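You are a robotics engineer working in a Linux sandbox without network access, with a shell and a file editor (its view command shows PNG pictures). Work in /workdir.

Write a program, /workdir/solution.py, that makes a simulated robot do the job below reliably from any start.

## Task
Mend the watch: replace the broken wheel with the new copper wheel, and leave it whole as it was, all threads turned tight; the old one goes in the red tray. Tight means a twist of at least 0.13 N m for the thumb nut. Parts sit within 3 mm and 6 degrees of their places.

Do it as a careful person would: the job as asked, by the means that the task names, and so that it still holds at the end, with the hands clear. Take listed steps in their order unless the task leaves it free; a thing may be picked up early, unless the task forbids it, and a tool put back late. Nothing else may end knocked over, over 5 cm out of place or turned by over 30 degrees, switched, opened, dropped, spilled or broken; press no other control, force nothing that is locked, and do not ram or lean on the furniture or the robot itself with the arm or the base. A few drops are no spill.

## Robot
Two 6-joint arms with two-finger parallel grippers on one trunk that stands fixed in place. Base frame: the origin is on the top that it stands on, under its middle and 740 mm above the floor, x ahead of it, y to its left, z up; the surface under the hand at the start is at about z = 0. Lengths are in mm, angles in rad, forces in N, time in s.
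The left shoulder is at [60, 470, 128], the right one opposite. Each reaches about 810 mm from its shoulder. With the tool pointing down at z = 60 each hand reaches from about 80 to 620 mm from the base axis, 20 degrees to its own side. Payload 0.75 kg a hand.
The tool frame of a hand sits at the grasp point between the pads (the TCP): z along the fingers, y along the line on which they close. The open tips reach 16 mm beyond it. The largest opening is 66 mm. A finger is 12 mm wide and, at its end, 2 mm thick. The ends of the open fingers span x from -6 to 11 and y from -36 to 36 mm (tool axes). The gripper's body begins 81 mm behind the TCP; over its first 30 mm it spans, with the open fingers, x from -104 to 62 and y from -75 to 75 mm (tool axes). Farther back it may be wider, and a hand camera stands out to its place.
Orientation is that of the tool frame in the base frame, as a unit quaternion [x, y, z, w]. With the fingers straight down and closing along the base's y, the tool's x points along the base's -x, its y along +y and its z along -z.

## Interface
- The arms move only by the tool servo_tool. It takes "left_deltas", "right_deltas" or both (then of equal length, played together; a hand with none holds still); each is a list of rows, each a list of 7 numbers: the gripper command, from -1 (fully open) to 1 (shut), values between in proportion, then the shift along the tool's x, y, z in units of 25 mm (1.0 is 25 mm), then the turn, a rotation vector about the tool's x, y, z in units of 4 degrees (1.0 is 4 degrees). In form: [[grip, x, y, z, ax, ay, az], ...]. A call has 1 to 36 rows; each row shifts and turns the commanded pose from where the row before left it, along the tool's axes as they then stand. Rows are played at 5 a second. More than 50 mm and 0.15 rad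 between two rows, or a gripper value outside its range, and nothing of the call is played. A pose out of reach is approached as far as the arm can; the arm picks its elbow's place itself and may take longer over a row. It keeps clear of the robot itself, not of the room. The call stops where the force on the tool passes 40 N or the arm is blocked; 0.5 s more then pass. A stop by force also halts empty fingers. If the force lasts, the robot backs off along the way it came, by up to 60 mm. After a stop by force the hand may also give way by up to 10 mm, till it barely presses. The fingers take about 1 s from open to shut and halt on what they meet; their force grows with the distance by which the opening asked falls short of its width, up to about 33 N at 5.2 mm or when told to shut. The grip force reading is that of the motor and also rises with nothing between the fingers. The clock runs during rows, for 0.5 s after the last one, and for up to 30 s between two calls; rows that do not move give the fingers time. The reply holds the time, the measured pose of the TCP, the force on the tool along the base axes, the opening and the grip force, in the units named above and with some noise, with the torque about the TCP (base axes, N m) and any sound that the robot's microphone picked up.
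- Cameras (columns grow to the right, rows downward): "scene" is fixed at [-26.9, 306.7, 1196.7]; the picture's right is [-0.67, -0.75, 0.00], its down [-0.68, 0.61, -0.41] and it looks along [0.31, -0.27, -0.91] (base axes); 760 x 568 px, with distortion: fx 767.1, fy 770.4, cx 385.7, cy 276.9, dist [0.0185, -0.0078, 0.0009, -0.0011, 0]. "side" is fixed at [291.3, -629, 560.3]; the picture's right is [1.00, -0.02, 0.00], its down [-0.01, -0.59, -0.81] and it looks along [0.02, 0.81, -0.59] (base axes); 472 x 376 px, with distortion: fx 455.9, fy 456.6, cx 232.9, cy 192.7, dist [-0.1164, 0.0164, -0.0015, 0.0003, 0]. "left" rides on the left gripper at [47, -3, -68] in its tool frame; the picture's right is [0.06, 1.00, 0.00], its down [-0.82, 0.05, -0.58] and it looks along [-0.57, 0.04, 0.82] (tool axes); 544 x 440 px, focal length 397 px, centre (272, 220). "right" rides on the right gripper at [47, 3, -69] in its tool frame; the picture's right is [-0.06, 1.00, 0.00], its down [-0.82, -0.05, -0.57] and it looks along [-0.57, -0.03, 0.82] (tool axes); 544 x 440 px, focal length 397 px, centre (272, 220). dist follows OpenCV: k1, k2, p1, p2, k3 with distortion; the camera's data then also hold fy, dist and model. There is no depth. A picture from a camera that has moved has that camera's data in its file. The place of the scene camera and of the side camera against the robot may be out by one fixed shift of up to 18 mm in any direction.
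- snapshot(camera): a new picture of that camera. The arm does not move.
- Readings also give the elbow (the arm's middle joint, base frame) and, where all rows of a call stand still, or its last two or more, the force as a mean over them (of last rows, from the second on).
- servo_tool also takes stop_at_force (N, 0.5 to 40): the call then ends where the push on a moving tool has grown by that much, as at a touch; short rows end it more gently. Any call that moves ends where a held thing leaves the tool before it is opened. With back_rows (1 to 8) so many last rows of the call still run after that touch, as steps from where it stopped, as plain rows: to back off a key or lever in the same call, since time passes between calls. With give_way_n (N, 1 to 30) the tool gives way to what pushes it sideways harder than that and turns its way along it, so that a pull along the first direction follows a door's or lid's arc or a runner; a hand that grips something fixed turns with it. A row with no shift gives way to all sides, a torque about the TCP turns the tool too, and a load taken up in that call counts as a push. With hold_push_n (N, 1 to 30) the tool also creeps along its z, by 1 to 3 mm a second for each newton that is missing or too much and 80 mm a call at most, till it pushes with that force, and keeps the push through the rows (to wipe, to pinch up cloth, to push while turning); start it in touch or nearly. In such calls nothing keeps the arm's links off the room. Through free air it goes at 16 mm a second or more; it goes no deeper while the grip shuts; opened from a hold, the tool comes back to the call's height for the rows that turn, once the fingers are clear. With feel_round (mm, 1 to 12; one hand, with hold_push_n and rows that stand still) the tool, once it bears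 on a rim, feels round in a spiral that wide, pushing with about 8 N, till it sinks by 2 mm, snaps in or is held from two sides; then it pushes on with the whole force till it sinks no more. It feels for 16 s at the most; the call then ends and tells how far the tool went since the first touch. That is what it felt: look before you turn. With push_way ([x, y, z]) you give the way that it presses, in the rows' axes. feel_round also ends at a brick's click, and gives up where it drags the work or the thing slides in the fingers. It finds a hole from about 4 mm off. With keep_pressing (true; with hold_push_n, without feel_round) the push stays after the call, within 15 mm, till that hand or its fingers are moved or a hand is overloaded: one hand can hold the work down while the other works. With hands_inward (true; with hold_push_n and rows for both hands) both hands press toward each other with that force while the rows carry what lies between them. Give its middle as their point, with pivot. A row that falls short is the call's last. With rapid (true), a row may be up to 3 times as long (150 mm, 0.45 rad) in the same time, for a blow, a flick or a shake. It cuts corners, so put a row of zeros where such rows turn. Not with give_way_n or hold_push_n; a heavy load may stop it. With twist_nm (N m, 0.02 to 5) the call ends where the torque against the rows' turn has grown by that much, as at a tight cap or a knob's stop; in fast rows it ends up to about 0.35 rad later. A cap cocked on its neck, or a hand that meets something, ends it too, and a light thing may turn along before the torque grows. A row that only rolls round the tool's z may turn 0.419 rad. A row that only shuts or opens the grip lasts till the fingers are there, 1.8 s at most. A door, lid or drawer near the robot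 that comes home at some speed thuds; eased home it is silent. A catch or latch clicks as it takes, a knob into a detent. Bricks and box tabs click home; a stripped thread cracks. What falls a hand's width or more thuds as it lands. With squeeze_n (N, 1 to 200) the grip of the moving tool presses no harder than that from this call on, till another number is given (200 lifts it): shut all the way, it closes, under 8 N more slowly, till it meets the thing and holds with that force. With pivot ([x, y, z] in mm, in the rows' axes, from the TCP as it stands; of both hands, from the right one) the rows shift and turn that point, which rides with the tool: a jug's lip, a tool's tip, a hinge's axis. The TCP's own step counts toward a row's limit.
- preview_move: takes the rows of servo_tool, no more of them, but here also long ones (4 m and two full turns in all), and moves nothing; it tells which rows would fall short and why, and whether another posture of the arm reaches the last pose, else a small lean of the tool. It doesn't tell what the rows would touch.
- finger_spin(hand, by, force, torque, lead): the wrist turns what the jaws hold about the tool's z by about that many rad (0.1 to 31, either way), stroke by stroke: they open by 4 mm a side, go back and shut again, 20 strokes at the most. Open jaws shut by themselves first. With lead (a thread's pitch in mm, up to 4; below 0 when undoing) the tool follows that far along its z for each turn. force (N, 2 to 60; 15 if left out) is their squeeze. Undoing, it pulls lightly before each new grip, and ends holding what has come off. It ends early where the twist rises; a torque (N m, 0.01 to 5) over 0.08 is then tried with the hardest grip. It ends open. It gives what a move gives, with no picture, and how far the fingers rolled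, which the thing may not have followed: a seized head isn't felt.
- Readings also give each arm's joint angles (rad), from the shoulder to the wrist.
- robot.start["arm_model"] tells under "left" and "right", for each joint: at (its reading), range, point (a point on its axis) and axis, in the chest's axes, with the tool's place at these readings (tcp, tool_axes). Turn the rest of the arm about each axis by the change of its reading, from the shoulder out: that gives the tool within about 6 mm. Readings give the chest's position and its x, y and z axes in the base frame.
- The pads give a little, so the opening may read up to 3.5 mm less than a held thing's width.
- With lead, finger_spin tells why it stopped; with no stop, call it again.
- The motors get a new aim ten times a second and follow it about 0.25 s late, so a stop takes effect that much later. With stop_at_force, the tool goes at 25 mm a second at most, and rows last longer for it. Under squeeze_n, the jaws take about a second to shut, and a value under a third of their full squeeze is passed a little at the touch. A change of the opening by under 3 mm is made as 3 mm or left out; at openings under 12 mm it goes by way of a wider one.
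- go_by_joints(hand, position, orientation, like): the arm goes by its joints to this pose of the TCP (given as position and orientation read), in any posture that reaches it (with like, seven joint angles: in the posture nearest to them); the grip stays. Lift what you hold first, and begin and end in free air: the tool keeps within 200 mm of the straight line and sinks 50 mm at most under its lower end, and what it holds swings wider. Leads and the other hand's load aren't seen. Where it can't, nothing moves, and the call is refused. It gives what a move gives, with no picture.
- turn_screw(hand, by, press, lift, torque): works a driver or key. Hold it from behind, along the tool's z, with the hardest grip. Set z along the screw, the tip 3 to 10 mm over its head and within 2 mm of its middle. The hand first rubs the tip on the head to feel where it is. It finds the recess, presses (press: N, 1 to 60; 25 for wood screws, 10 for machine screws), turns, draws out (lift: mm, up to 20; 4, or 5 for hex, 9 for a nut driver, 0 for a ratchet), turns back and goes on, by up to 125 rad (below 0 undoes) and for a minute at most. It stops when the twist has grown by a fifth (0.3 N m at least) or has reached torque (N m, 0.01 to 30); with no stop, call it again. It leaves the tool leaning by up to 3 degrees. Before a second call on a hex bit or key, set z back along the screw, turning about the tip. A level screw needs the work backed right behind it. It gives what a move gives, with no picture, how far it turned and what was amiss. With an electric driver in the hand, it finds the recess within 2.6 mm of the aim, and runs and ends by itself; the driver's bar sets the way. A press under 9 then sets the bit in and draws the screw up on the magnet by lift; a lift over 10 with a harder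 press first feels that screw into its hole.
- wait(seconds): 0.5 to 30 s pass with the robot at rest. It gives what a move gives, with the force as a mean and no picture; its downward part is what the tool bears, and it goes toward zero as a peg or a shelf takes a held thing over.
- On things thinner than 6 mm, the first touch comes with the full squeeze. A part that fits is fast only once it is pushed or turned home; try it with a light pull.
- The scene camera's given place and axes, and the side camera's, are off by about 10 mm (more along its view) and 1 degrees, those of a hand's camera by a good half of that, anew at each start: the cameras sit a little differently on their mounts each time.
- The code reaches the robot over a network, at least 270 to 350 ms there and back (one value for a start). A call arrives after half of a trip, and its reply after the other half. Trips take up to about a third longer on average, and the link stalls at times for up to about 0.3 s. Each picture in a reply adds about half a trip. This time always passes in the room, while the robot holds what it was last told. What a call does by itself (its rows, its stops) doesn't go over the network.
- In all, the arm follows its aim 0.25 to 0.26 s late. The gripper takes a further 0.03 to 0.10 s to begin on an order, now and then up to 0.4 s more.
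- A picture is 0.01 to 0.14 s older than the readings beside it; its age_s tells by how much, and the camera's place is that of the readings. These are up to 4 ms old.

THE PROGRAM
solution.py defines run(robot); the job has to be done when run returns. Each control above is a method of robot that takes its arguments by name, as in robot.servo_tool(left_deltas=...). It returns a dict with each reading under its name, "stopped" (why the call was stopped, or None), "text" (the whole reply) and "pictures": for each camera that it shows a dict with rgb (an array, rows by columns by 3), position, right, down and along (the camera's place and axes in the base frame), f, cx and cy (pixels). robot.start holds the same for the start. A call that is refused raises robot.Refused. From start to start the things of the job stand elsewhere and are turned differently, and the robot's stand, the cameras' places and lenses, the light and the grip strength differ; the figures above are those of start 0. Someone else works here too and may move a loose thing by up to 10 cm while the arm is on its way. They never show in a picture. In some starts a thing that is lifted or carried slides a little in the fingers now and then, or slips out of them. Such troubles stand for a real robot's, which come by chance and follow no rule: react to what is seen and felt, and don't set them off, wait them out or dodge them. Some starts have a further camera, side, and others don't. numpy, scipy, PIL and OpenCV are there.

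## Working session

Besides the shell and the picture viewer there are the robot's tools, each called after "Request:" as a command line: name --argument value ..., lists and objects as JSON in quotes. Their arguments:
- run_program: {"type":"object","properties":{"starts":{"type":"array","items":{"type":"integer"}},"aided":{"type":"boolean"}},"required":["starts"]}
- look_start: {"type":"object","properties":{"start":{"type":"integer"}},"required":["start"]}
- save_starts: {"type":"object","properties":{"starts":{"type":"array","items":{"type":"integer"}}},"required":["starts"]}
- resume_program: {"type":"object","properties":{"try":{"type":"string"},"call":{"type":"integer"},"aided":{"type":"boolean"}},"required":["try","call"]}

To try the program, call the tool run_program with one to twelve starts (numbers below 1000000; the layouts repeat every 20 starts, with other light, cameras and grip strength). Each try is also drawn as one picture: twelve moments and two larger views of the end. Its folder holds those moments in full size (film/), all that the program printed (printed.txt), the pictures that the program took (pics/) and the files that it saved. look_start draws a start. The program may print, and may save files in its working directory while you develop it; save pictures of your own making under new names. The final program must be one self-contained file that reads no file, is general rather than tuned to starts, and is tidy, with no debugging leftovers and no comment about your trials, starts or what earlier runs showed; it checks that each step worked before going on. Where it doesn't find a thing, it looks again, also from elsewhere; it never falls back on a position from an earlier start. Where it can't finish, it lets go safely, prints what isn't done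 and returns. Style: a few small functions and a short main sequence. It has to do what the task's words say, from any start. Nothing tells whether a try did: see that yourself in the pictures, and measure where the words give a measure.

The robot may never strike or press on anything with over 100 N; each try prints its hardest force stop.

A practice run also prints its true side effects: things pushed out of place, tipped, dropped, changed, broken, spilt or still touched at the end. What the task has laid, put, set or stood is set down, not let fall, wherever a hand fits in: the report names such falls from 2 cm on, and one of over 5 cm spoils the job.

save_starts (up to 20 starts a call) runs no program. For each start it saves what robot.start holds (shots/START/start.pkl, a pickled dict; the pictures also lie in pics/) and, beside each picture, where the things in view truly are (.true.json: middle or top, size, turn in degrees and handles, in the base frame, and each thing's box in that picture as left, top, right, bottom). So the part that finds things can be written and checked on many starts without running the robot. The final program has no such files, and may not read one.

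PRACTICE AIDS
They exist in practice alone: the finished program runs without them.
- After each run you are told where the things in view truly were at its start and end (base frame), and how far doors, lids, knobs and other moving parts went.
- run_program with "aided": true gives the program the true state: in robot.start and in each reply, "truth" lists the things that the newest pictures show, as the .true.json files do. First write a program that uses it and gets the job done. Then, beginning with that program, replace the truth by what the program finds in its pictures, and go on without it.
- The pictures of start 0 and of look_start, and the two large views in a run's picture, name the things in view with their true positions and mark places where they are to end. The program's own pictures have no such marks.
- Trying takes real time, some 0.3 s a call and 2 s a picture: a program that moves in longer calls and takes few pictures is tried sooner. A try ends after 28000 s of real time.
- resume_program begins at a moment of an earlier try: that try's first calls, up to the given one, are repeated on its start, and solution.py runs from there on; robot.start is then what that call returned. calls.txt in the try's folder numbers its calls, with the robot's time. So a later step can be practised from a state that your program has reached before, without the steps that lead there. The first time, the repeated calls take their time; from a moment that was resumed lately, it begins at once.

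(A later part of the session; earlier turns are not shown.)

```bash
cd /workdir; ls; wc -l src/*.py dev/*.py; cat src/a_geometry.py src/b_pictures.py
```

```text
dev
pics
runs
shots
solution.py
src
start0
v
    77 src/a_geometry.py
   138 src/b_pictures.py
    91 src/c_shapes.py
   226 src/d_arm.py
    71 src/e_parts.py
   182 src/f_bench.py
   298 src/g_job.py
    14 dev/an1.py
    13 dev/an2.py
    33 dev/an3.py
    21 dev/an4.py
    42 dev/base0.py
   445 dev/core.py
    16 dev/crop.py
    50 dev/devlog.py
    37 dev/e1.py
    20 dev/e10.py
    26 dev/e11.py
    34 dev/e2.py
    31 dev/e3.py
    19 dev/e4.py
    40 dev/e5.py
    45 dev/e6.py
    18 dev/e7.py
    27 dev/e8.py
    39 dev/e9.py
    23 dev/kin.py
    73 dev/lib.py
     9 dev/mk.py
    29 dev/sheet.py
    19 dev/t1.py
    41 dev/t10.py
    12 dev/t11.py
    15 dev/t12.py
    22 dev/t13.py
    20 dev/t2.py
    23 dev/t3.py
    69 dev/t4.py
     9 dev/t5.py
    14 dev/t6.py
    16 dev/t7.py
     6 dev/t8.py
    14 dev/t9.py
    43 dev/tools.py
    93 dev/v0.py
    24 dev/x_common.py
  2627 total
"""Mend the watch: strip it, swap the broken wheel for the copper one, and build it up again.

Places are in the frame of the watch: the origin on the table under its axis, x towards XII, z up.
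Lengths are in mm; angles are in degrees, except those of joints and rotation vectors.
"""
from collections import namedtuple
from dataclasses import dataclass
from itertools import chain

import cv2
import numpy as np
from numpy.linalg import inv, norm
from scipy.ndimage import distance_transform_edt, gaussian_filter1d, maximum_filter
from scipy.spatial.transform import Rotation

# ---------------------------------------------------------------- geometry

UP = np.array([0.0, 0.0, 1.0])
TIP = 16.0


def pose(position=(0, 0, 0), turn=(0, 0, 0)):
    """A 4 x 4 pose from a position and a rotation vector or matrix."""
    out = np.eye(4)
    turn = np.asarray(turn, float)
    out[:3, :3] = turn if turn.ndim == 2 else cv2.Rodrigues(turn)[0]
    out[:3, 3] = position
    return out


def place(frame, points):
    return np.asarray(points, float) @ frame[:3, :3].T + frame[:3, 3]


def gap(a, b):
    """Shift and rotation vector that lead from pose a to pose b, in their common axes."""
    return np.r_[b[:3, 3] - a[:3, 3], Rotation.from_matrix(b[:3, :3] @ a[:3, :3].T).as_rotvec()]


def nudged(frame, step):
    return pose(frame[:3, 3] + step[:3], cv2.Rodrigues(np.asarray(step[3:], float))[0] @ frame[:3, :3])


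def raised(frame, height):
    return pose(height * UP) @ frame


def polar(radius, degrees, z=0.0):
    angle = np.radians(degrees)
    return np.stack(np.broadcast_arrays(radius * np.cos(angle), radius * np.sin(angle), z), -1)


def upright(position, degrees=0.0):
    return pose(position, UP * np.radians(degrees))


def heading(frame):
    return np.degrees(np.arctan2(frame[1, 0], frame[0, 0]))


def lean(frame):
    return np.degrees(np.arccos(np.clip(frame[2, 2], -1, 1)))


def wrap(degrees, period=360.0):
    return (degrees + period / 2) % period - period / 2


def pointing_down(tips, degrees):
    """The tool with its axis upright, its fingertips at tips and its camera looking towards degrees."""
    return upright(tips, degrees) @ pose(TIP * UP, np.diag([-1.0, 1.0, -1.0]))


def spread(*sigmas):
    return np.diag(np.hstack(sigmas) ** 2.0)


# ---------------------------------------------------------------- pictures

# Weightings of a picture's log colours.
BRIGHT = np.array([1, 1, 1]) / 3
WARM = np.array([0.7, 0.0, -0.7])
RED = np.array([0.9, -0.7, -0.2])


class View:
    """A picture and the pose of the camera that took it."""

    def __init__(self, picture, camera):
        self.camera = camera
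        self.focus = np.array([picture["f"], picture.get("fy", picture["f"])])
        self.middle = np.array([picture["cx"], picture["cy"]]) - 0.5
        self.distortion = picture.get("dist", np.zeros(5))
        self.image = cv2.GaussianBlur(picture["rgb"].astype(np.float32) + 12, (0, 0), 0.6)
        self.blind = np.ones(self.image.shape[:2], np.uint8)
        self.blind[3:-3, 3:-3] = 0

    def project(self, points):
        local = (np.asarray(points, float) - self.camera[:3, 3]) @ self.camera[:3, :3]
        depth = np.maximum(local[..., 2], 5.0)
        x, y = local[..., 0] / depth, local[..., 1] / depth
        if any(self.distortion):
            k1, k2, p1, p2, k3 = self.distortion
            r2 = np.minimum(x * x + y * y, 1.0)
            scale = 1 + r2 * (k1 + r2 * (k2 + r2 * k3))
            x, y = (x * scale + 2 * p1 * x * y + p2 * (r2 + 2 * x * x),
                    y * scale + 2 * p2 * x * y + p1 * (r2 + 2 * y * y))
        return np.stack([x, y], -1) * self.focus + self.middle

    def sample(self, pixels):
        pixels = np.clip(pixels, -9, 9999).astype(np.float32)
        return cv2.remap(self.image, pixels[..., 0], pixels[..., 1], cv2.INTER_LINEAR, borderMode=cv2.BORDER_REPLICATE)

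    def sees(self, pixels):
        rows, columns = self.blind.shape
        return self.blind[np.clip(pixels[..., 1], 0, rows - 1).round().astype(int),
                          np.clip(pixels[..., 0], 0, columns - 1).round().astype(int)] == 0

    def hide(self, points):
        """Leave out the part of the picture that the hull of these points covers."""
        hull = cv2.convexHull(np.clip(self.project(points), -3000, 3000).astype(np.int32))
        cv2.fillConvexPoly(self.blind, hull, 1)
        cv2.polylines(self.blind, [hull], True, 1, 6)

    def from_above(self, centre, half, step):
        """A level square of points round centre, their log colours, and which of them are in sight."""
        ticks = np.arange(-half, half + step / 2, step)
        points = np.stack(np.broadcast_arrays(ticks[:, None], ticks[None], 0.0), -1) + centre
        pixels = self.project(points)
        return points, np.log(self.sample(pixels)), self.sees(pixels)


def camera_of(picture):
    axes = np.array([picture["right"], picture["down"], picture["along"]]).T
    return pose(picture["position"], Rotation.from_matrix(axes).as_matrix())


def spots(view, rings, centre, half, most=4):
    """The places near centre that best show a pattern of rings, each (inner, outer, colour weighting)."""
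    size = max(outer for _, outer, _ in rings)
    step = max(1.0, size / 40)
    points, colours, seen = view.from_above(centre, half + size, step)
    ticks = np.arange(-int(size / step), int(size / step) + 1) * step
    radius, score = np.hypot(ticks[:, None], ticks), 0
    for inner, outer, colour in rings:
        ring = ((radius >= inner) & (radius <= outer)).astype(float)
        cover = cv2.filter2D(seen * 1.0, -1, ring / ring.sum())
        mean = cv2.filter2D(seen * (colours @ colour), -1, ring / ring.sum()) / np.maximum(cover, 0.01)
        score = score + np.where(cover > 0.4, mean, -9)
    peaks = (score == maximum_filter(score, int(size / step) | 1)) & (score > 0.15)
    peaks &= abs(points - centre).max(-1) <= half
    return points[peaks][np.argsort(-score[peaks])[:most]]


# An edge: its points, its direction there, the way across it, and the colour weighting that rises on that
# way ("line" for a dark line). Where a wall hangs from the edge and faces the eye, its foot is seen instead.
Curve = namedtuple("Curve", "points along across change wall", defaults=[0.0])
Fit = namedtuple("Fit", "pose share count doubt")


def find_edges(view, frame, curve, reach):
    """Search across a curve for its edge. Gives its visible points, their finds, normals and success."""
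    facing = ((place(inv(frame), view.camera[:3, 3]) - curve.points) * curve.across).sum(1) > 0
    points = curve.points - curve.wall * facing[:, None] * UP
    at, ahead, outside = (view.project(place(frame, points + 0.1 * way)) for way in (0, curve.along, curve.across))
    normal = (ahead - at)[:, ::-1] * [1, -1]
    normal *= (np.sign((normal * (outside - at)).sum(1)) / (norm(normal, axis=1) + 1e-12))[:, None]
    steps = np.arange(-reach - 3, reach + 3.01, 0.5)
    profile, line = view.sample(at[:, None] + steps[:, None] * normal[:, None]), isinstance(curve.change, str)
    slopes, strength = (gaussian_filter1d(values, 2, axis=1, order=1 + line)
                        for values in (profile, np.log(profile) @ (4 * BRIGHT if line else 2 * curve.change)))
    here = strength[:, 6:-6] * (strength[:, 6:-6] >= strength[:, 5:-7]) * (strength[:, 6:-6] > strength[:, 7:-5])
    score = np.sqrt(np.clip(here, 0, 0.15 if line else 0.4)) * np.exp(-0.4 * (steps[6:-6] / reach) ** 2)
    row, peak = np.arange(len(at)), score.argmax(1) + 6
    before, top, after = ((slopes[row, peak + side] * slopes[row, peak]).sum(1) for side in (-1, 0, 1))
    offset = steps[peak] + np.clip(0.25 * (after - before) / np.maximum(2 * top - before - after, 1e-9), -1, 1)
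    seen = view.sees(at)
    return points[seen], (at + offset[:, None] * normal)[seen], normal[seen], (score.max(1) > 0.1)[seen]


def staged(curves, *reaches):
    return [(curves, reach) for reach in reaches]


def fit(view, stages, guess, doubt, start=None):
    """Fit a shape's edges to a picture, in stages of (curves, reach of the search in pixels).

    doubt is the covariance of guess, and start is where the search begins. Gives the pose, the
    share of the visible edge points that agree with it, their number, and the doubt that is left.
    """
    step, stiffness = gap(guess, guess if start is None else start), inv(doubt)
    for curves, reach in stages:
        edges = [find_edges(view, nudged(guess, step), curve, reach) for curve in curves]
        points, finds, normals, found = map(np.concatenate, zip(*edges))
        if found.sum() < 6:
            return Fit(guess, 0.0, 0, doubt)

        def misses(trial):
            return ((view.project(place(nudged(guess, trial), points)) - finds) * normals).sum(1)

        miss = misses(step)
        slope = np.array([misses(step + 1e-4 * axis) - miss for axis in np.eye(6)]).T / 1e-4
        for turn in range(5):
            weight = found / (1 + (miss / max(0.4, reach / (2 + 2 * turn))) ** 2)
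            left = inv(slope.T @ (slope * weight[:, None]) + stiffness)
            step = step - left @ (slope.T @ (weight * miss) + stiffness @ step)
            miss = misses(step)
    agree = found & (abs(miss) < 1.0)
    return Fit(nudged(guess, step), agree.mean(), int(agree.sum()), left)


def best(fits):
    return max(fits, key=lambda found: found.count * found.share)
```

```bash
cd /workdir; cat src/c_shapes.py src/d_arm.py
```

```text
# ---------------------------------------------------------------- shapes

def circle(radius, z, change, count, wall=0.0, centre=(0, 0, 0)):
    degrees = (np.arange(count) + 0.5) * 360 / count
    return Curve(polar(radius, degrees, z) + centre, polar(1, degrees + 90), polar(1, degrees), change, wall)


def lines(starts, ends, change, count, wall=0.0, across=None):
    """Straight edges; unless told otherwise, the way across them is level and to their right."""
    starts, ends = np.atleast_2d(starts, ends)
    share = (np.arange(count) + 0.5) / count
    points = (starts[:, None] + share[:, None] * (ends - starts)[:, None]).reshape(-1, 3)
    along = np.repeat((ends - starts) / norm(ends - starts, axis=1)[:, None], count, 0)
    return Curve(points, along, np.cross(along, UP) if across is None else np.array(across, float), change, wall)


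def outline(corners, change, count, wall=0.0):
    return lines(corners[:-1], corners[1:], change, count, wall)


def moved(curves, frame):
    turn = frame[:3, :3].T
    return [Curve(place(frame, c.points), c.along @ turn, c.across @ turn, c.change, c.wall) for c in curves]


def merged(curves):
    """One curve from several of the same kind."""
    return Curve(*(np.concatenate([curve[field] for curve in curves]) for field in range(3)), *curves[0][3:])


def cogs(teeth, colour):
    """The toothed edge of a wheel of module 2, with a tooth along x."""
    radius = teeth + np.array([-2.25, 0, 1.8, 1.8, 0, -2.25])
    flanks = np.degrees(np.array([-1.56, -1.32, -0.54, 0.54, 1.32, 1.56]) / radius)
    corners = polar(np.tile(radius, teeth), (np.arange(teeth)[:, None] * 360 / teeth + flanks).ravel(), 4.4)
    return outline(np.r_[corners, corners[:1]], -colour, 1, 4.4)


def hand_shape(colour, neck, widest, half, tip):
    side = np.array([[18, 1.9, 2.5], [neck, 1.9, 2.5], [widest, half, 2.5], [tip, 0, 2.5]])
    return [circle(9, 9.7, -colour, 60, 9.7), outline(np.r_[side * [1, -1, 1], side[-2::-1]], -colour, 10, 2.3)]


def tray_shape():
    starts = np.array([[50, -30, 20], [40, 40, 20], [-50, 30, 20], [-40, -40, 20.0]])
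    return [lines(starts, starts * [[1, -1, 1], [-1, 1, 1], [1, -1, 1], [-1, 1, 1]], -RED, 30, 20)]


def finger_corners(opening, side):
    """Tip corners (near, far, outer) and two points up the finger (far inner, near outer), from the tips."""
    corners = np.array([[8.2, 0, 0], [-1.6, 0, 0], [8.2, 2, 0], [-17.9, 4.55, -45], [16.4, 19.3, -40]])
    return (corners + [0, opening / 2, 0]) * [1, side, 1]


def finger_edges(opening):
    curves = []
    for side in (1, -1):
        near, far, outer, far_up, outer_up = finger_corners(opening, side)
        curves += [lines(near + 0.12 * (far - near), far + 0.12 * (near - far), BRIGHT, 14, across=(0, -side, 0)),
                   lines(far + 0.05 * (far_up - far), far_up, BRIGHT, 25, across=(0, -side, 0)),
                   lines(outer + 0.05 * (outer_up - outer), outer_up, BRIGHT, 25, across=(1, side, 0))]
    return curves


def finger_hull(opening, side):
    near, far, outer, far_up, outer_up = finger_corners(opening, side)
    return np.array([near, far, outer, far + 1.4 * (far_up - far), outer + 1.4 * (outer_up - outer)]) + TIP * UP


def dial_stages(z):
    """The stages that fit the dial with its face at this height: rims and hours, then all its print."""
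    def ticks(degrees, inner, outer, count):
        return lines(polar(inner, degrees, z), polar(outer, degrees, z), "line", count)

    rims = [circle(86, z, WARM - BRIGHT, 180), circle(40, z, BRIGHT - WARM, 90)]
    hours = ticks(np.arange(30, 360, 30), 74, 78.5, 5)
    marks = [outline(np.array([[64.6, -7, z], [81.7, 0, z], [64.6, 7, z], [64.6, -7, z]]), -RED, 12)]
    fine = [merged([circle(42, z, "line", 90), circle(60, z, "line", 150), circle(83, z, "line", 120),
                    ticks(np.arange(0, 360, 6), 79.8, 81.5, 2), hours])]
    return staged(rims + marks + [hours], 20, 12, 6) + staged(fine + marks, 3, 2, 1.5)


STUDS = (60, 180, -60)
CASE = [circle(88.75, 30, -WARM, 120), circle(84.8, 11.55, WARM, 160),
        merged([circle(6.5, 31.35, -WARM, 30, 19.8, polar(72, stud)) for stud in STUDS]),
        merged([circle(3, 31.35, WARM, 14, 0, polar(72, stud)) for stud in STUDS])]
CENTRE_WHEEL = moved([cogs(24, WARM), merged([circle(3.7, 4.4, WARM, 16, 0, polar(14.7, 14.8 + 60 * hole))
                                              for hole in range(6)])], pose(11.8 * UP))
WATCH_RINGS = [(12, 35, -BRIGHT / 2), (46, 82, BRIGHT), (92, 104, -BRIGHT / 2)]


# ---------------------------------------------------------------- arms

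class Trouble(Exception):
    """A step did not work."""


JOINTS = [0, 1, 3, 4, 5, 6]
LEVERS = np.array([500, 500, 400, 200, 200, 100.0])
ROLL = 2.95
REACH = 560
OPEN = 66


class Arm:
    """One arm, steered in the frame of the watch.

    The joints' readings are off, so every sight of the watch refits their offsets and the arm's
    place. The joints also sag and stick, so fine moves lead them by as much, which is refitted too.
    """

    def __init__(self, robot, side):
        self.robot, self.side = robot, side
        model, chest = robot.start["arm_model"][side], np.array(robot.start["chest position"])
        self.signs = np.ones(6) if side == "left" else np.array([-1, 1, 1, -1, 1, -1])
        self.zero = np.array(model["at"])[JOINTS] * self.signs
        self.pivots = np.array(model["point"])[JOINTS] + chest
        self.axes = np.array(model["axis"])[JOINTS] * self.signs[:, None]
        self.axes /= norm(self.axes, axis=1)[:, None]
        self.tool_at_zero = pose(model["tcp"] + chest, Rotation.from_matrix(np.transpose(model["tool_axes"])).as_matrix())
        self.home = pointing_down(self.pivots[0] * [1, 1, 0] + [260, 0, 190], 0)
        self.sag = np.array([0, 15, 7.5, 0, 0, 0]) * 1e-3
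        self.friction = np.array([3, 12.5, 7.5, 3.2, 4.5, 4]) * 1e-3
        self.base, self.offsets = np.eye(4), np.zeros(6)
        self.doubt = spread([0.035] * 6, 20, 20, 2, 0.003, 0.003, 0.05, [0.008] * 3)
        self.load, self.held, self.width = None, None, OPEN
        self.note(robot.start)
        self.command, self.anchored = self.reading, False
        self.mount = inv(self.reading) @ camera_of(robot.start["pictures"][side])

    # -- kinematics

    def forward(self, joints, slopes=False):
        frame, axes, pivots = np.eye(4), [], []
        for axis, pivot, angle in zip(self.axes, self.pivots, joints - self.zero):
            axes.append(frame[:3, :3] @ axis)
            pivots.append(place(frame, pivot))
            turn = cv2.Rodrigues(axis * angle)[0]
            frame = frame @ pose(pivot - turn @ pivot, turn)
        frame = frame @ self.tool_at_zero
        return (frame, np.hstack([np.cross(axes, frame[:3, 3] - pivots), axes]).T) if slopes else frame

    def inverse(self, goal, joints):
        for _ in range(40):
            frame, slopes = self.forward(joints, True)
            step = np.linalg.solve(slopes, gap(frame, goal))
            joints = joints + step * min(1.0, 0.3 / (abs(step).max() + 1e-12))
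            joints[2] = max(joints[2], 0.02)
            if abs(step).max() < 1e-6:
                break
        return joints

    def joints_for(self, tool):
        """The readings at which the tool truly has this pose."""
        return self.inverse(inv(self.base) @ tool, self.joints + self.offsets) - self.offsets

    @property
    def tool(self):
        return self.base @ self.forward(self.joints + self.offsets)

    @property
    def tips(self):
        return place(self.tool, TIP * UP)

    @property
    def shoulder(self):
        return place(self.base, self.pivots[0]) * [1, 1, 0]

    def reach(self, points):
        return norm((points - self.shoulder)[..., :2], axis=-1)

    # -- readings and pictures

    def note(self, reply):
        """Take the readings; the tool's pose sharpens those of the joints."""
        self.reply, self.opening = reply, reply[self.side + "_opening"]
        self.reading = pose(reply[self.side + "_position"], Rotation.from_quat(reply[self.side + "_orientation"]).as_matrix())
        coarse = np.array(reply[self.side + "_joint angles"])[JOINTS] * self.signs
        frame, slopes = self.forward(coarse, True)
        weight = np.array([15, 15, 15, 1500, 1500, 1500.0])
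        self.joints = coarse + np.linalg.lstsq(np.vstack([slopes * weight[:, None], 1500 * np.eye(6)]),
                                               np.r_[gap(frame, self.reading) * weight, np.zeros(6)], rcond=None)[0]

    def look(self):
        view = View(self.robot.snapshot(camera=self.side)["pictures"][self.side], self.tool @ self.mount)
        for side in (1, -1):
            view.hide(place(self.tool, finger_hull(self.opening, side)))
        return view

    def find_mount(self):
        """Fix where the camera sits on the hand from the outline of the open fingers."""
        view = View(self.robot.snapshot(camera=self.side)["pictures"][self.side], self.mount)
        stages = staged(finger_edges(self.opening), 20, 12, 6, 3, 2)
        tips = best(fit(view, stages, pose((x, y, TIP + z)), spread([4] * 3, [0.007] * 3))
                    for x in (-7, 0, 7) for y in (-7, 0, 7) for z in (-8, 0, 8))
        if tips.share < 0.7:
            raise Trouble(f"the {self.side} camera does not show the fingers")
        self.mount = pose(TIP * UP) @ inv(tips.pose) @ self.mount

    def corrected(self, change):
        """Joint offsets, base and camera mount after this change of them."""
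        about_tips = pose(TIP * UP, change[12:]) @ pose(-TIP * UP)
        return self.offsets + change[:6], pose(change[6:9], change[9:12]) @ self.base, about_tips @ self.mount

    def sight(self, view, stages, starts=(None,), least=60):
        """Find the watch in a view, and correct the arm's errors and the view by it (a Kalman filter)."""
        def apparent(change):
            offsets, base, mount = self.corrected(change)
            return gap(np.eye(4), view.camera @ inv(base @ self.forward(self.joints + offsets) @ mount))

        doubt = self.doubt + spread([0.001] * 6, 0.7, 0.7, 0.1, 0, 0, 0.004, [0] * 3)
        slope = np.array([apparent(1e-5 * axis) for axis in np.eye(15)]).T / 1e-5
        expected = slope @ doubt @ slope.T
        seen = best(fit(view, stages, np.eye(4), expected, start) for start in starts)
        if seen.count < least or seen.share < 0.55:
            return False
        gain, change = doubt @ slope.T @ inv(expected), np.zeros(15)
        self.doubt = doubt - gain @ (expected - seen.doubt) @ gain.T
        for _ in range(3):
            change += gain @ (gap(np.eye(4), seen.pose) - apparent(change))
        self.offsets, self.base, self.mount = self.corrected(change)
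        view.camera = self.tool @ self.mount
        return True

    # -- motion

    def play(self, commands, **options):
        """Send the commanded pose through these poses, one a row. Tells whether it ran to the end."""
        for first in range(0, len(commands), 36):
            rows = []
            for goal in commands[first:first + 36]:
                step = gap(np.eye(4), inv(self.command) @ goal)
                rows.append(np.r_[1 - 2 * self.width / OPEN, step[:3] / 25, np.degrees(step[3:]) / 4].round(7).tolist())
                self.command = goal
            self.note(self.robot.servo_tool(**{self.side + "_deltas": rows}, **options))
            stopped = self.reply["stopped"] or ""
            if stopped:
                self.command, self.anchored = self.forward(self.joints), False
            if self.load and ("left the tool" in stopped or self.opening < self.load.width - 5):
                part, self.load = self.load, None
                fallen = self.tool @ self.held
                part.pose = upright(fallen[:3, 3] * [1, 1, 0], heading(fallen))
                raise Trouble(f"the {part.name} slipped out of the fingers")
            if stopped and "twist_nm" not in options:
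                raise Trouble(f"the {self.side} arm was stopped: {stopped}")
            if stopped:
                return False
        return True

    def anchor(self):
        """Give the arm a known commanded pose where it is. It has none at the start and after a stop."""
        self.command, self.anchored = self.forward(self.joints - self.sag), True
        self.note(self.robot.go_by_joints(hand=self.side, position=self.command[:3, 3].tolist(),
                                          orientation=Rotation.from_matrix(self.command[:3, :3]).as_quat().tolist(),
                                          like=self.reply[self.side + "_joint angles"]))

    def go(self, tool, stride=20.0):
        """Move straight to a pose, give or take some millimetres, rolling the way the wrist allows."""
        first, last = self.inverse(self.command, self.joints), self.joints_for(tool) - self.sag
        unrolled = first[5] + last[0] - first[0]
        roll = np.clip(wrap(last[5], 2 * np.pi), -ROLL, ROLL) - unrolled
        start, step = self.command, gap(self.command, self.forward(np.r_[last[:5], unrolled]))
        rows = int(max(norm(step[:3]) / stride, (norm(step[3:]) + abs(roll)) / 0.13)) + 1
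        commands, joints = [], first
        for share in np.linspace(0, 1, rows + 1)[1:]:
            joints = self.inverse(nudged(start, step * share), joints)
            commands.append(self.forward(joints + [0, 0, 0, 0, 0, share * roll]))
        self.play(commands + commands[-1:])

    def rise(self, height):
        if self.tips[2] < height - 8:
            self.go(raised(self.tool, height - self.tips[2]))
        if not self.anchored:
            self.anchor()

    def travel(self, tool, height):
        """Go up to this height of the fingertips, across, and down to a pose."""
        drop = height - place(tool, TIP * UP)[2]
        if norm(gap(self.tool, tool)[:2]) > 12 or norm(gap(self.tool, tool)[3:]) > 0.3:
            self.rise(height)
            if drop > 0:
                self.go(raised(tool, drop), 30)
        self.go(tool, 30)

    def glide(self, tool, free=True):
        """Move straight and gently, leading each joint by its friction. Moves in free air refit the lead."""
        start, first, goal = self.tool, self.joints, self.joints_for(tool)
        step = gap(start, tool)
        way = np.sign(goal - first) * (abs(goal - first) * LEVERS > 0.2)
        before, lead = self.inverse(self.command, first), way * self.friction
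        aims = [before + share * (first + 0.75 * lead - self.sag - before) for share in (0.7, 1)]
        for share in np.sin(np.linspace(0, np.pi / 2, 7 + int(norm(step[:3]) / 6))[1:]):
            aims.append(self.joints_for(nudged(start, step * share)) + min(1, 0.75 + share / 2) * lead - self.sag)
        self.play([self.forward(aim) for aim in aims + [aims[-1], goal - self.sag]])
        if free:
            miss = abs(way) * np.clip(self.joints - goal, -0.012, 0.012)
            self.sag = self.sag + 0.25 * miss
            self.friction = np.maximum(self.friction - 0.25 * way * miss, 0.001)

    def settle(self, tool, tolerance=0.7, tries=3, span=0):
        """Glide till the tool is within tolerance, also at span from its axis."""
        for _ in range(tries):
            self.glide(tool)
            miss = gap(self.tool, tool)
            if np.hypot(norm(miss[:2]), span * miss[5]) < tolerance and abs(miss[2]) < 1.3:
                break

    def roll(self, to, width, stride=0.41, shift=0.0, **options):
        """Set the fingers, shift upwards, and roll the wrist joint alone to this angle (rising undoes a nut)."""
        self.width = width
        turn, start = to - self.inverse(self.command, self.joints)[5], raised(self.command, shift)
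        angles = np.linspace(0, turn, int(abs(turn) / stride) + 2)
        return self.play([self.command] + [start @ pose(turn=-UP * angle) for angle in angles], **options)

    def set_fingers(self, width, **options):
        self.width = min(width, OPEN)
        self.play([self.command], **options)
```

```bash
cd /workdir; cat src/e_parts.py src/f_bench.py src/g_job.py
```

```text
# ---------------------------------------------------------------- parts

@dataclass(eq=False)
class Part:
    """A loose thing. Its own frame lies at the middle of its foot."""

    name: str
    stages: list                # how to fit its edges
    rings: list                 # how to spot it
    radius: float
    height: float
    period: float               # it looks the same after this turn
    width: float = 0            # between the shut fingers
    handle: tuple = (0, 0, 3)   # where the fingertips go
    seat: np.ndarray = None     # its place in the watch
    depth: float = 0            # how far above the seat it comes free
    facing: float = 0           # where the camera looks at the seat, if the part's shape leaves that open
    pose: np.ndarray = None

    def at(self, frame, within=3):
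        return norm(gap(self.pose, frame)[:3]) < within

    def turned(self, frame, degrees):
        """The pose that looks the same as frame and heads most nearly this way."""
        return frame @ upright((0, 0, 0), self.period * round(wrap(degrees - heading(frame)) / self.period))


def small_part(name, curves, colour, body, *sizes, **details):
    """A part that is spotted as a patch of colour with a radius of body."""
    rings = [(0, 0.85 * body, colour), (body + 6, body + 12, -colour)]
    return Part(name, staged(curves, 14, 8, 4, 3), rings, *sizes, **details)


def wheel(name, colour, **details):
    return small_part(name, [cogs(20, colour)], colour, 20, 22, 9, 18, width=13, handle=(0, 0, 8),
                      seat=upright(polar(44, 105, 11.8), 6), depth=17, facing=-75, **details)


def watch_parts():
    """The cap, the minute hand, the hour hand, the three nuts and the dial."""
    cap = small_part("cap", [circle(7.85, 8.9, -WARM, 80, 8.9)], WARM, 8, 8, 12, 1, width=14.8,
                     seat=upright(62 * UP), depth=6)
    minute = small_part("minute hand", hand_shape(-WARM, 47, 50.5, 4.8, 58.7), -WARM, 9, 50, 10, 360, width=17.5,
                        seat=upright(51 * UP), depth=17)
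    hour = small_part("hour hand", hand_shape(-BRIGHT, 27.4, 33.1, 7.3, 45.3), -BRIGHT, 9, 40, 10, 360, width=17.5,
                      seat=upright(41 * UP, -120), depth=27)
    nuts = [small_part("thumb nut", [circle(10.1, 10.2, -WARM, 100, 10.2)], WARM, 10, 11, 10, 1, width=19.5,
                       seat=upright(polar(72, stud, 40)), depth=10, facing=stud) for stud in STUDS]
    dial = Part("dial", dial_stages(8), [(46, 82, 2 * WARM + BRIGHT), (92, 104, -2 * WARM - BRIGHT)], 86, 8, 360,
                width=44.6, handle=(0, 63, 2.5), seat=upright(32 * UP), depth=18)
    return [cap, minute, hour, *nuts, dial]


def find(view, part, others=(), half=60):
    """Fit a part in a view: where it is thought to be, or else within half of there. Notes where it is."""
    def trial(guess, depth):
        found = fit(view, part.stages, guess, spread(5, 5, depth, 0.015, 0.015, 0.15))
        stray = abs(found.pose[2, 3] - guess[2, 3]) > 3 * depth or any(other.at(found.pose, 8) for other in others)
        return found._replace(share=0.0) if stray or found.count < 35 else found

    found = trial(part.pose, 3)
    if found.share < 0.65:
        middle = part.height / 2 * UP
        turns = heading(part.pose) + np.arange(0, part.period, 15 if part.period > 90 else 6)
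        found = best([found] + [trial(upright(spot - middle, turn), 4)
                                for spot in spots(view, part.rings, part.pose[:3, 3] + middle, half, 3) for turn in turns])
    if found.share > 0.45:
        part.pose = found.pose
    return found.share > 0.45


# ---------------------------------------------------------------- looking

HIGH = 92   # fingertips at this height carry a part clear over the watch
LOW = 50    # and at this one over all else
CELL = 4


class Bench:
    """The arms and what they know: where the watch and the parts are, and where the table is bare."""

    def __init__(self, robot):
        self.robot = robot
        self.arms = [Arm(robot, "left"), Arm(robot, "right")]
        self.scene_frame = np.eye(4)
        self.stack = watch_parts()
        self.cap, self.minute, self.hour, *self.nuts, self.dial = self.stack
        self.old, self.new = wheel("broken wheel", -RED), wheel("copper wheel", RED)
        self.tray = Part("red tray", staged(tray_shape(), 24, 12, 6, 3), [(0, 36, RED), (66, 74, -RED)], 64, 20, 180)
        self.things = [*self.stack, self.old, self.new, self.tray]
        for part in self.things:
            part.pose = upright((0, 0, 0)) if part.seat is None else part.seat
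        self.post_turn = 0.0
        self.cells, self.bare, self.booked = None, False, {}

    def use(self, arm):
        """Send the arms other than this one home."""
        for other in self.arms:
            home = other.base @ other.home
            if other is not arm and norm(gap(other.tool, home)[:3]) > 40:
                other.rise(HIGH)
                other.go(home, 40)
        return arm

    def arm_for(self, point, wanted=None):
        if wanted and wanted.reach(point) < REACH + 15:
            return wanted
        arm = min(self.arms, key=lambda arm: arm.reach(point))
        if arm.reach(point) > REACH + 30:
            raise Trouble("a part lies out of reach")
        return arm

    def overviews(self):
        """Views of the table: by the fixed camera with the arms out of its way, and then by the hands."""
        self.use(None)
        picture = self.robot.snapshot(camera="scene")["pictures"]["scene"]
        yield View(picture, self.scene_frame @ camera_of(picture))
        for x, y in ((170, 270), (170, 70), (330, 270)):
            for arm in self.arms:
                self.use(arm).travel(arm.base @ pointing_down((x, y * np.sign(arm.pivots[0, 1]), 190), 0), HIGH)
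                yield arm.look()

    def find_watch(self):
        """Find the watch from afar and make its frame the one to work in."""
        for view in self.overviews():
            for centre in spots(view, WATCH_RINGS, np.array([330, 0, 40.0]), 300):
                red = np.log(view.sample(view.project(centre + polar(72, np.arange(360)))[None]))[0] @ RED
                guess = upright(centre - 40 * UP, gaussian_filter1d(red, 3, mode="wrap").argmax())
                found = fit(view, dial_stages(40)[2:], guess, spread(4, 4, 1, 0.01, 0.01, 0.06))
                if found.share > 0.4:
                    self.scene_frame = inv(upright(found.pose[:3, 3] * [1, 1, 0], heading(found.pose)))
                    for arm in self.arms:
                        arm.base = self.scene_frame
                    return
        raise Trouble("the watch is not to be seen")

    def calibrate(self, arm):
        """Look at the dial from three sides."""
        towards = np.degrees(np.arctan2(*-arm.shoulder[1::-1]))
        for turn, height in ((0, 130), (-40, 100), (40, 100)):
            self.use(arm).travel(pointing_down(polar(-70, towards, height), towards + turn), height)
            view = arm.look()
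            starts = [None] + [upright(centre - 40 * UP, twist) for centre in spots(view, WATCH_RINGS, 40 * UP, 70, 1)
                               for twist in (-8, 0, 8)]
            if not arm.sight(view, dial_stages(40), starts, 150):
                raise Trouble(f"the {arm.side} camera does not find the dial")

    def landmarks(self):
        if self.dial.at(self.dial.seat, 2):
            return dial_stages(40)[1:]
        return staged(CASE + moved(CENTRE_WHEEL, upright((0, 0, 0), self.post_turn)), 10, 5, 3, 2)

    def observe(self, arm):
        """A view by the arm's camera; over the watch it also corrects the arm."""
        view = arm.look()
        if norm(arm.tips[:2]) < 110:
            arm.sight(view, self.landmarks())
        return view

    def survey(self, view):
        """Note which cells of the table are bare in this view."""
        self.cells, colours, seen = view.from_above(np.zeros(3), 520, CELL)
        watch = (abs(self.cells[..., :2]).max(-1) < 118) | (norm(self.cells - [135, 0, 0], axis=-1) < 45)
        seen &= norm(self.cells - view.camera[:3, 3], axis=-1) < 1.7 * view.camera[2, 3]
        sample = seen & ~watch & (norm(self.cells, axis=-1) < 330)
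        if sample.any():
            tint = colours - np.median(colours[sample], axis=0)
            plain = (abs(tint @ WARM) < 0.13) & (abs(tint @ RED) < 0.13) & (tint @ BRIGHT > -0.6)
            plain &= abs((tint - cv2.blur(tint, (3, 3))) @ BRIGHT) < 0.1
            self.bare = np.where(seen, plain, self.bare) & ~watch

    def room_for(self, part, arms):
        """The cells where these arms can stand a part, with room for the fingers."""
        room = max(part.radius + 14, 36)
        free = distance_transform_edt(self.bare) * CELL > room
        others = [(thing.pose[:3, 3], thing.radius) for thing in self.things if thing is not part and thing.pose[2, 3] < 8]
        others += [(spot, thing.radius) for thing, spot in self.booked.items() if thing is not part]
        for centre, radius in others:
            free &= norm((self.cells - centre)[..., :2], axis=-1) > room + radius
        for arm in arms:
            free &= (arm.reach(self.cells) > 260) & (arm.reach(self.cells) < REACH - 10)
            free &= place(inv(arm.base), self.cells)[..., 0] > 105
        return free

    def book(self, part, arms, near):
        """Book the free spot nearest to a point for a part. Tells whether there is one."""
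        cells = self.cells[self.room_for(part, arms)]
        if len(cells):
            self.booked[part] = cells[norm(cells - near, axis=1).argmin()]
        return len(cells) > 0

    def others(self, part):
        return [thing for thing in self.things if thing is not part and thing.stages is not part.stages
                and thing.name == part.name]

    def guesses(self, part, half):
        """Poses at which the overviews show something like a part."""
        last, middle = part.pose, part.height / 2 * UP
        for view in self.overviews():
            for spot in spots(view, part.rings, last[:3, 3] * [1, 1, 0] + middle, half, 3):
                guess = upright(spot - middle, heading(last))
                if abs(spot[:2]).max() > 105 and not any(thing.at(guess, 15) for thing in self.things if thing is not part):
                    yield guess

    def grip_for(self, arm, part):
        """The pose of the tool that grips a part where it is."""
        yaw = heading(part.pose)
        if part.period < 360:
            yaw = part.facing if norm(part.pose[:2, 3]) < 90 else heading(arm.base)
        elif part is self.dial:
            yaw += np.degrees(np.arctan2(part.handle[1], part.handle[0])) - 90
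        tips = place(part.pose, part.handle) + polar(2.5, yaw)
        beyond = wrap(arm.joints_for(pointing_down(tips, yaw))[5], 2 * np.pi)
        return pointing_down(tips, yaw - np.degrees(beyond - np.clip(beyond, -ROLL, ROLL)))

    def close_in(self, part, wanted):
        """Bring a hand over the place where a part is thought to be. Gives the arm if the part is there."""
        seated = part.seat is not None and part.at(part.seat, 0.1)
        arm = self.use(self.arm_for(place(part.pose, part.handle), wanted))
        arm.width = OPEN if part.width in (0, self.dial.width) else part.width + 15
        heights = [80] if part is self.tray else [part.depth + 22] if seated else [75, 28]
        for height in heights:
            back = pose((height / 3 - 9, 0, 0))
            arm.travel(raised(self.grip_for(arm, part), height) @ back, HIGH)
            view = self.observe(arm)
            there = find(view, part, self.others(part), 3 if seated else 60)
            if seated:
                part.pose = part.seat = upright(part.seat[:3, 3], heading(part.pose))
            elif not there:
                return None
        return arm

    def locate(self, part, wanted=None):
        """Find a part, also if it was moved or has fallen. Gives the arm that then hangs over it."""
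        last = part.pose
        for guess in chain([last], self.guesses(part, 200)):
            part.pose = guess
            arm = self.close_in(part, wanted)
            if arm:
                return arm
            part.pose = last
        raise Trouble(f"the {part.name} is not to be seen")

    def gauge(self, arm, view):
        """Measure how the part sits in the fingers."""
        part, axes = arm.load, np.kron(np.eye(2), arm.tool[:3, :3])
        doubt = spread(3, 3, 3, 0.03, 0.03, 0.05) if part is self.dial else spread(2, 0.4, 1.2, 0.01, 0.02, 0.06)
        found = fit(view, part.stages, arm.tool @ arm.held, axes @ doubt @ axes.T)
        if found.share > 0.45:
            arm.held = inv(arm.tool) @ found.pose
        return found.share > 0.45


# ---------------------------------------------------------------- handling

STROKE = ROLL / np.pi   # mm that a nut travels in one sweep of the wrist
THREAD = 6
TIGHT = 0.19


class Job(Bench):
    """The steps of the work. Each checks itself, raises Trouble if it failed, and can then be tried again."""

    def prepare(self):
        """Learn the arms, find the things, and book a place on the table for each part."""
        for arm in self.arms:
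            arm.anchor()
        self.use(None)
        for arm in self.arms:
            arm.find_mount()
        self.find_watch()
        self.survey(next(self.overviews()))
        for thing in (self.tray, self.new):
            thing.pose = upright((0, 0, 0))
            thing.pose = next(self.guesses(thing, 480), None)
            if thing.pose is None:
                raise Trouble(f"the {thing.name} is not to be seen")
        for arm in self.arms:
            self.calibrate(arm)
        roomy = max(self.arms, key=lambda arm: arm.reach(self.tray.pose[:3, 3]))
        self.dial.handle = min(polar(63, np.arange(30, 360, 60) + 0.0, 2.5), key=lambda point: roomy.reach(point))
        self.dial.handle = polar(63, 90, 2.5)
        views = self.overviews()
        for part in (self.old, self.dial, self.minute, self.hour, self.cap, *self.nuts):
            arms = self.arms if part is self.old else [self.arm_for(place(part.seat, part.handle))]
            while not self.book(part, arms, part.seat[:3, 3]):
                view = next(views, None)
                if view is None:
                    raise Trouble(f"there is no room on the table for the {part.name}")
                self.survey(view)

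    # -- holding

    def grasp(self, arm, part):
        tool = self.grip_for(arm, part)
        arm.settle(raised(tool, part.height + 1), 1.5, 2)
        arm.settle(tool, 0.9, 2)
        arm.set_fingers(0, squeeze_n=200)
        self.hold(arm, part)

    def hold(self, arm, part):
        """Check that the shut fingers have the part, which they have drawn to their middle."""
        if abs(arm.opening - part.width) > 2.5:
            raise Trouble(f"the fingers missed the {part.name}")
        held = inv(arm.tool) @ part.pose
        arm.load, arm.held = part, pose((0, -place(held, part.handle)[1], 0)) @ held

    def release(self, arm):
        """Stop pushing, open the fingers, and draw them off the part."""
        part, arm.load = arm.load, None
        part.pose = arm.tool @ arm.held
        arm.play([arm.forward(arm.joints - arm.sag)] * 2)
        arm.set_fingers(part.width + (22 if part is self.dial else 14))
        arm.glide(raised(arm.tool, 22))

    def lift(self, arm, height):
        """Draw the part straight up. Tells whether it came."""
        goal = raised(arm.tool, height)
        arm.glide(goal, free=False)
        return arm.tool[2, 3] > goal[2, 3] - min(4, height / 2)

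    def take(self, part, wanted=None):
        """Take a part off the watch, or up from wherever it lies. Gives the arm that holds it."""
        arm = self.locate(part, wanted)
        mounted = part.seat is not None and norm(gap(part.pose, part.seat)[:2]) < 3
        self.grasp(arm, part)
        if mounted and part in self.nuts:
            self.unscrew(arm, part)
        free = part.seat[2, 3] + part.depth if mounted else part.pose[2, 3] + 4
        if not self.lift(arm, max(8, free + 5 - (arm.tool @ arm.held)[2, 3])):
            raise Trouble(f"the {part.name} does not come free")
        part.pose = raised(part.pose, 100)
        return arm

    def carry(self, arm, tool):
        """Carry the load to a pose, as low as the things on the way allow."""
        way = np.linspace((arm.tool @ arm.held)[:2, 3], (tool @ arm.held)[:2, 3], 30)
        arm.travel(tool, HIGH if norm(way, axis=1).min() < 115 + arm.load.radius else LOW)

    def tool_over(self, arm, point):
        tool = pointing_down((0, 0, 0), heading(arm.base))
        return pose(point - (tool @ arm.held)[:3, 3]) @ tool

    def set_down(self, arm, point):
        """Stand the load on a point, by touch."""
        tool = self.tool_over(arm, point)
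        self.carry(arm, raised(tool, 24))
        self.gauge(arm, arm.look())
        tool = self.tool_over(arm, point)
        arm.glide(raised(tool, 7))
        for depth in (-4, -9, -14):
            arm.glide(raised(tool, depth), free=False)
            height = arm.tool[2, 3] - tool[2, 3]
            if height > 7:
                self.lift(arm, 20)
                raise Trouble(f"something is in the way of the {arm.load.name}")
            if height > depth + 2.5:
                break
        self.release(arm)

    def park(self, arm, arms=None):
        """Stand the load on its booked spot, or on a new one if that is out of reach."""
        part, arms = arm.load, arms or [arm]
        spot = self.booked.get(part)
        if spot is None or any(each.reach(spot) > REACH for each in arms):
            if not self.book(part, arms, arm.tips):
                raise Trouble(f"there is no room on the table for the {part.name}")
        self.set_down(arm, self.booked[part])

    def fetch(self, part, arm):
        """Get a part into this arm's fingers, by way of the table if only the other arm reaches it."""
        first = self.take(part, arm)
        if first is not arm:
            self.park(first, self.arms)
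            if self.take(part, arm) is not arm:
                raise Trouble(f"the {part.name} lies out of the {arm.side} arm's reach")

    # -- nuts

    def regrip(self, arm, nut, roll):
        """Open the fingers, roll the wrist back, and centre it on the nut."""
        arm.load = None
        arm.roll(roll, 33)
        miss = place(nut.pose, nut.handle) - arm.tips
        arm.play([pose(0.7 * miss @ arm.base[:3, :3]) @ arm.command])

    def stroke(self, arm, nut, way, **options):
        """Turn a nut by one sweep of the wrist, up (1) or down (-1). Tells whether it turned to the end."""
        self.regrip(arm, nut, -way * ROLL)
        done = arm.roll(way * ROLL, 0, shift=way * STROKE, **options)
        height = nut.pose[2, 3] - nut.seat[2, 3] + way * (ROLL + way * arm.joints[5]) / (2 * np.pi)
        nut.pose = raised(nut.seat, np.clip(height, 0, THREAD))
        self.hold(arm, nut)
        return done

    def unscrew(self, arm, nut):
        """Undo a nut till it follows a light pull."""
        for _ in range(12):
            self.stroke(arm, nut, 1)
            if nut.at(raised(nut.seat, THREAD), 0.1):
                gripping = arm.tool
                if self.lift(arm, 5):
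                    return
                arm.glide(gripping, free=False)
        raise Trouble("a thumb nut does not come off")

    def tighten(self, nut):
        """Run a nut down with a light grip, then twist it tight with the full one."""
        arm = self.locate(nut)
        self.grasp(arm, nut)
        for _ in range(12):
            if not self.stroke(arm, nut, -1, squeeze_n=10, twist_nm=0.08):
                arm.play([arm.forward(arm.joints - arm.sag)])
                self.regrip(arm, nut, 0.0)
                arm.set_fingers(0, squeeze_n=200)
                self.hold(arm, nut)
                if not arm.roll(-0.9, 0, 0.03, twist_nm=TIGHT):
                    break
        else:
            raise Trouble("a thumb nut does not get tight")
        self.release(arm)
        self.check(arm, nut, nut.seat)

    # -- building up

    def rehearse(self, arm, part):
        """Look at the open case from where a part will be put in, and see how the centre wheel is turned."""
        last, part.pose = part.pose, part.seat
        tool, part.pose = self.grip_for(arm, part), last
        self.use(arm).width = OPEN
        for height in (70, 40):
            arm.travel(raised(tool, height), HIGH)
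            view = arm.look()
            if not arm.sight(view, staged(CASE, 14, 8, 4, 2)):
                raise Trouble("the open case is not to be seen")
            found = best(fit(view, staged(CENTRE_WHEEL, 6, 3, 2), upright((0, 0, 0), self.post_turn + turn),
                             spread(0.5, 0.5, 0.5, 0.005, 0.005, 0.1)) for turn in (0, -7.5, 7.5, -15, 15))
            if found.share > 0.5:
                self.post_turn = heading(found.pose)

    def aim(self, arm, goal):
        """The pose of the tool that brings the load to a goal, or to one that looks the same."""
        part = arm.load
        if part.period < 360:
            goal = part.turned(goal, heading(pointing_down((0, 0, 0), part.facing) @ arm.held))
        return goal @ inv(arm.held)

    def lower(self, arm, tool, depth):
        """Push the load gently over its post and home. Tells whether it went."""
        for beyond, slack in ((depth - 6, 3), (-4, 6), (-8, 10))[depth < 8:]:
            arm.glide(raised(tool, beyond), free=False)
            height = arm.tool[2, 3] - tool[2, 3]
            if height < 2 and beyond < 0:
                return True
            if height > depth - 2.5:
                return False
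        return False

    def insert(self, arm, goal):
        """Measure the load and the watch from just above, and lower the load to its goal."""
        part = arm.load
        depth = part.seat[2, 3] + part.depth - goal[2, 3]
        self.carry(arm, raised(self.aim(arm, goal), depth + 14))
        for _ in range(3):
            arm.glide(raised(self.aim(arm, goal), depth + 5))
            self.gauge(arm, self.observe(arm))
            tool = self.aim(arm, goal)
            arm.settle(raised(tool, depth + 3), 0.5, 6, 100 * (part is self.dial))
            if self.lower(arm, tool, depth):
                return
            arm.glide(raised(tool, depth + 5), free=False)
        raise Trouble(f"the {part.name} does not go on")

    def check(self, arm, part, goal):
        """See that a part that was let go sits at its goal."""
        arm.rise(0)
        goal = part.turned(goal, heading(part.pose))
        view = arm.look()
        if part is not self.dial:
            arm.sight(view, self.landmarks())
        found = fit(view, part.stages, goal, spread(0.6, 0.6, 3, 0.015, 0.015, 0.08))
        miss = gap(goal, found.pose)
        part.pose = found.pose
        if found.share < 0.35 or norm(miss[:3]) > 2 or (part.period == 360 and abs(miss[5]) > 0.07):
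            raise Trouble(f"the {part.name} does not sit in its place")

    # -- steps

    def take_off(self, part):
        self.park(self.take(part))

    def discard(self, part):
        arm = self.locate(self.tray)
        self.fetch(part, arm)
        self.set_down(arm, self.tray.pose[:3, 3] + 4 * UP)
        self.booked[self.new] = self.booked.pop(part)

    def put_on(self, part):
        arm, goal = self.arm_for(place(part.seat, part.handle)), part.seat
        if part in (self.new, self.dial):
            self.rehearse(arm, part)
        if part is self.new:
            goal = goal @ upright((0, 0, 0), -1.2 * self.post_turn)
        if part in self.nuts:
            goal = raised(goal, THREAD)
        self.fetch(part, arm)
        self.gauge(arm, arm.look())
        self.insert(arm, goal)
        self.release(arm)
        self.check(arm, part, goal)

    def let_go(self):
        """After trouble: stand down what a hand holds, and bring the fingers clear."""
        for arm in self.arms:
            if arm.load and (arm.tool @ arm.held)[2, 3] < arm.load.seat[2, 3] + arm.load.depth - 2 and norm(arm.tips[:2]) < 90:
                self.release(arm)
            elif arm.load:
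                self.park(arm)
            elif arm.tips[2] < HIGH - 8:
                arm.set_fingers(max(33, arm.opening + 14))
                arm.glide(raised(arm.tool, 20))
            arm.rise(HIGH)


def attempt(job, step, *parts):
    """Do a step, starting it afresh after trouble."""
    for tries_left in (3, 2, 1, 0):
        try:
            return step(*parts)
        except Trouble as trouble:
            print(f"{trouble}; trying again" if tries_left else trouble)
            job.let_go()
            if not tries_left:
                raise


def run(robot):
    job = Job(robot)
    steps = [(job.prepare,), *((job.take_off, part) for part in job.stack), (job.discard, job.old), (job.put_on, job.new),
             (job.put_on, job.dial), *((step, nut) for nut in job.nuts for step in (job.put_on, job.tighten)),
             (job.put_on, job.hour), (job.put_on, job.minute), (job.put_on, job.cap)]
    try:
        while steps:
            attempt(job, *steps[0])
            del steps[0]
    except (Trouble, robot.Refused):
        print("Not done:", "; ".join(" ".join([step.__name__.replace("_", " "), *(part.name for part in parts)])
                                     for step, *parts in steps))
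    job.use(None)
```

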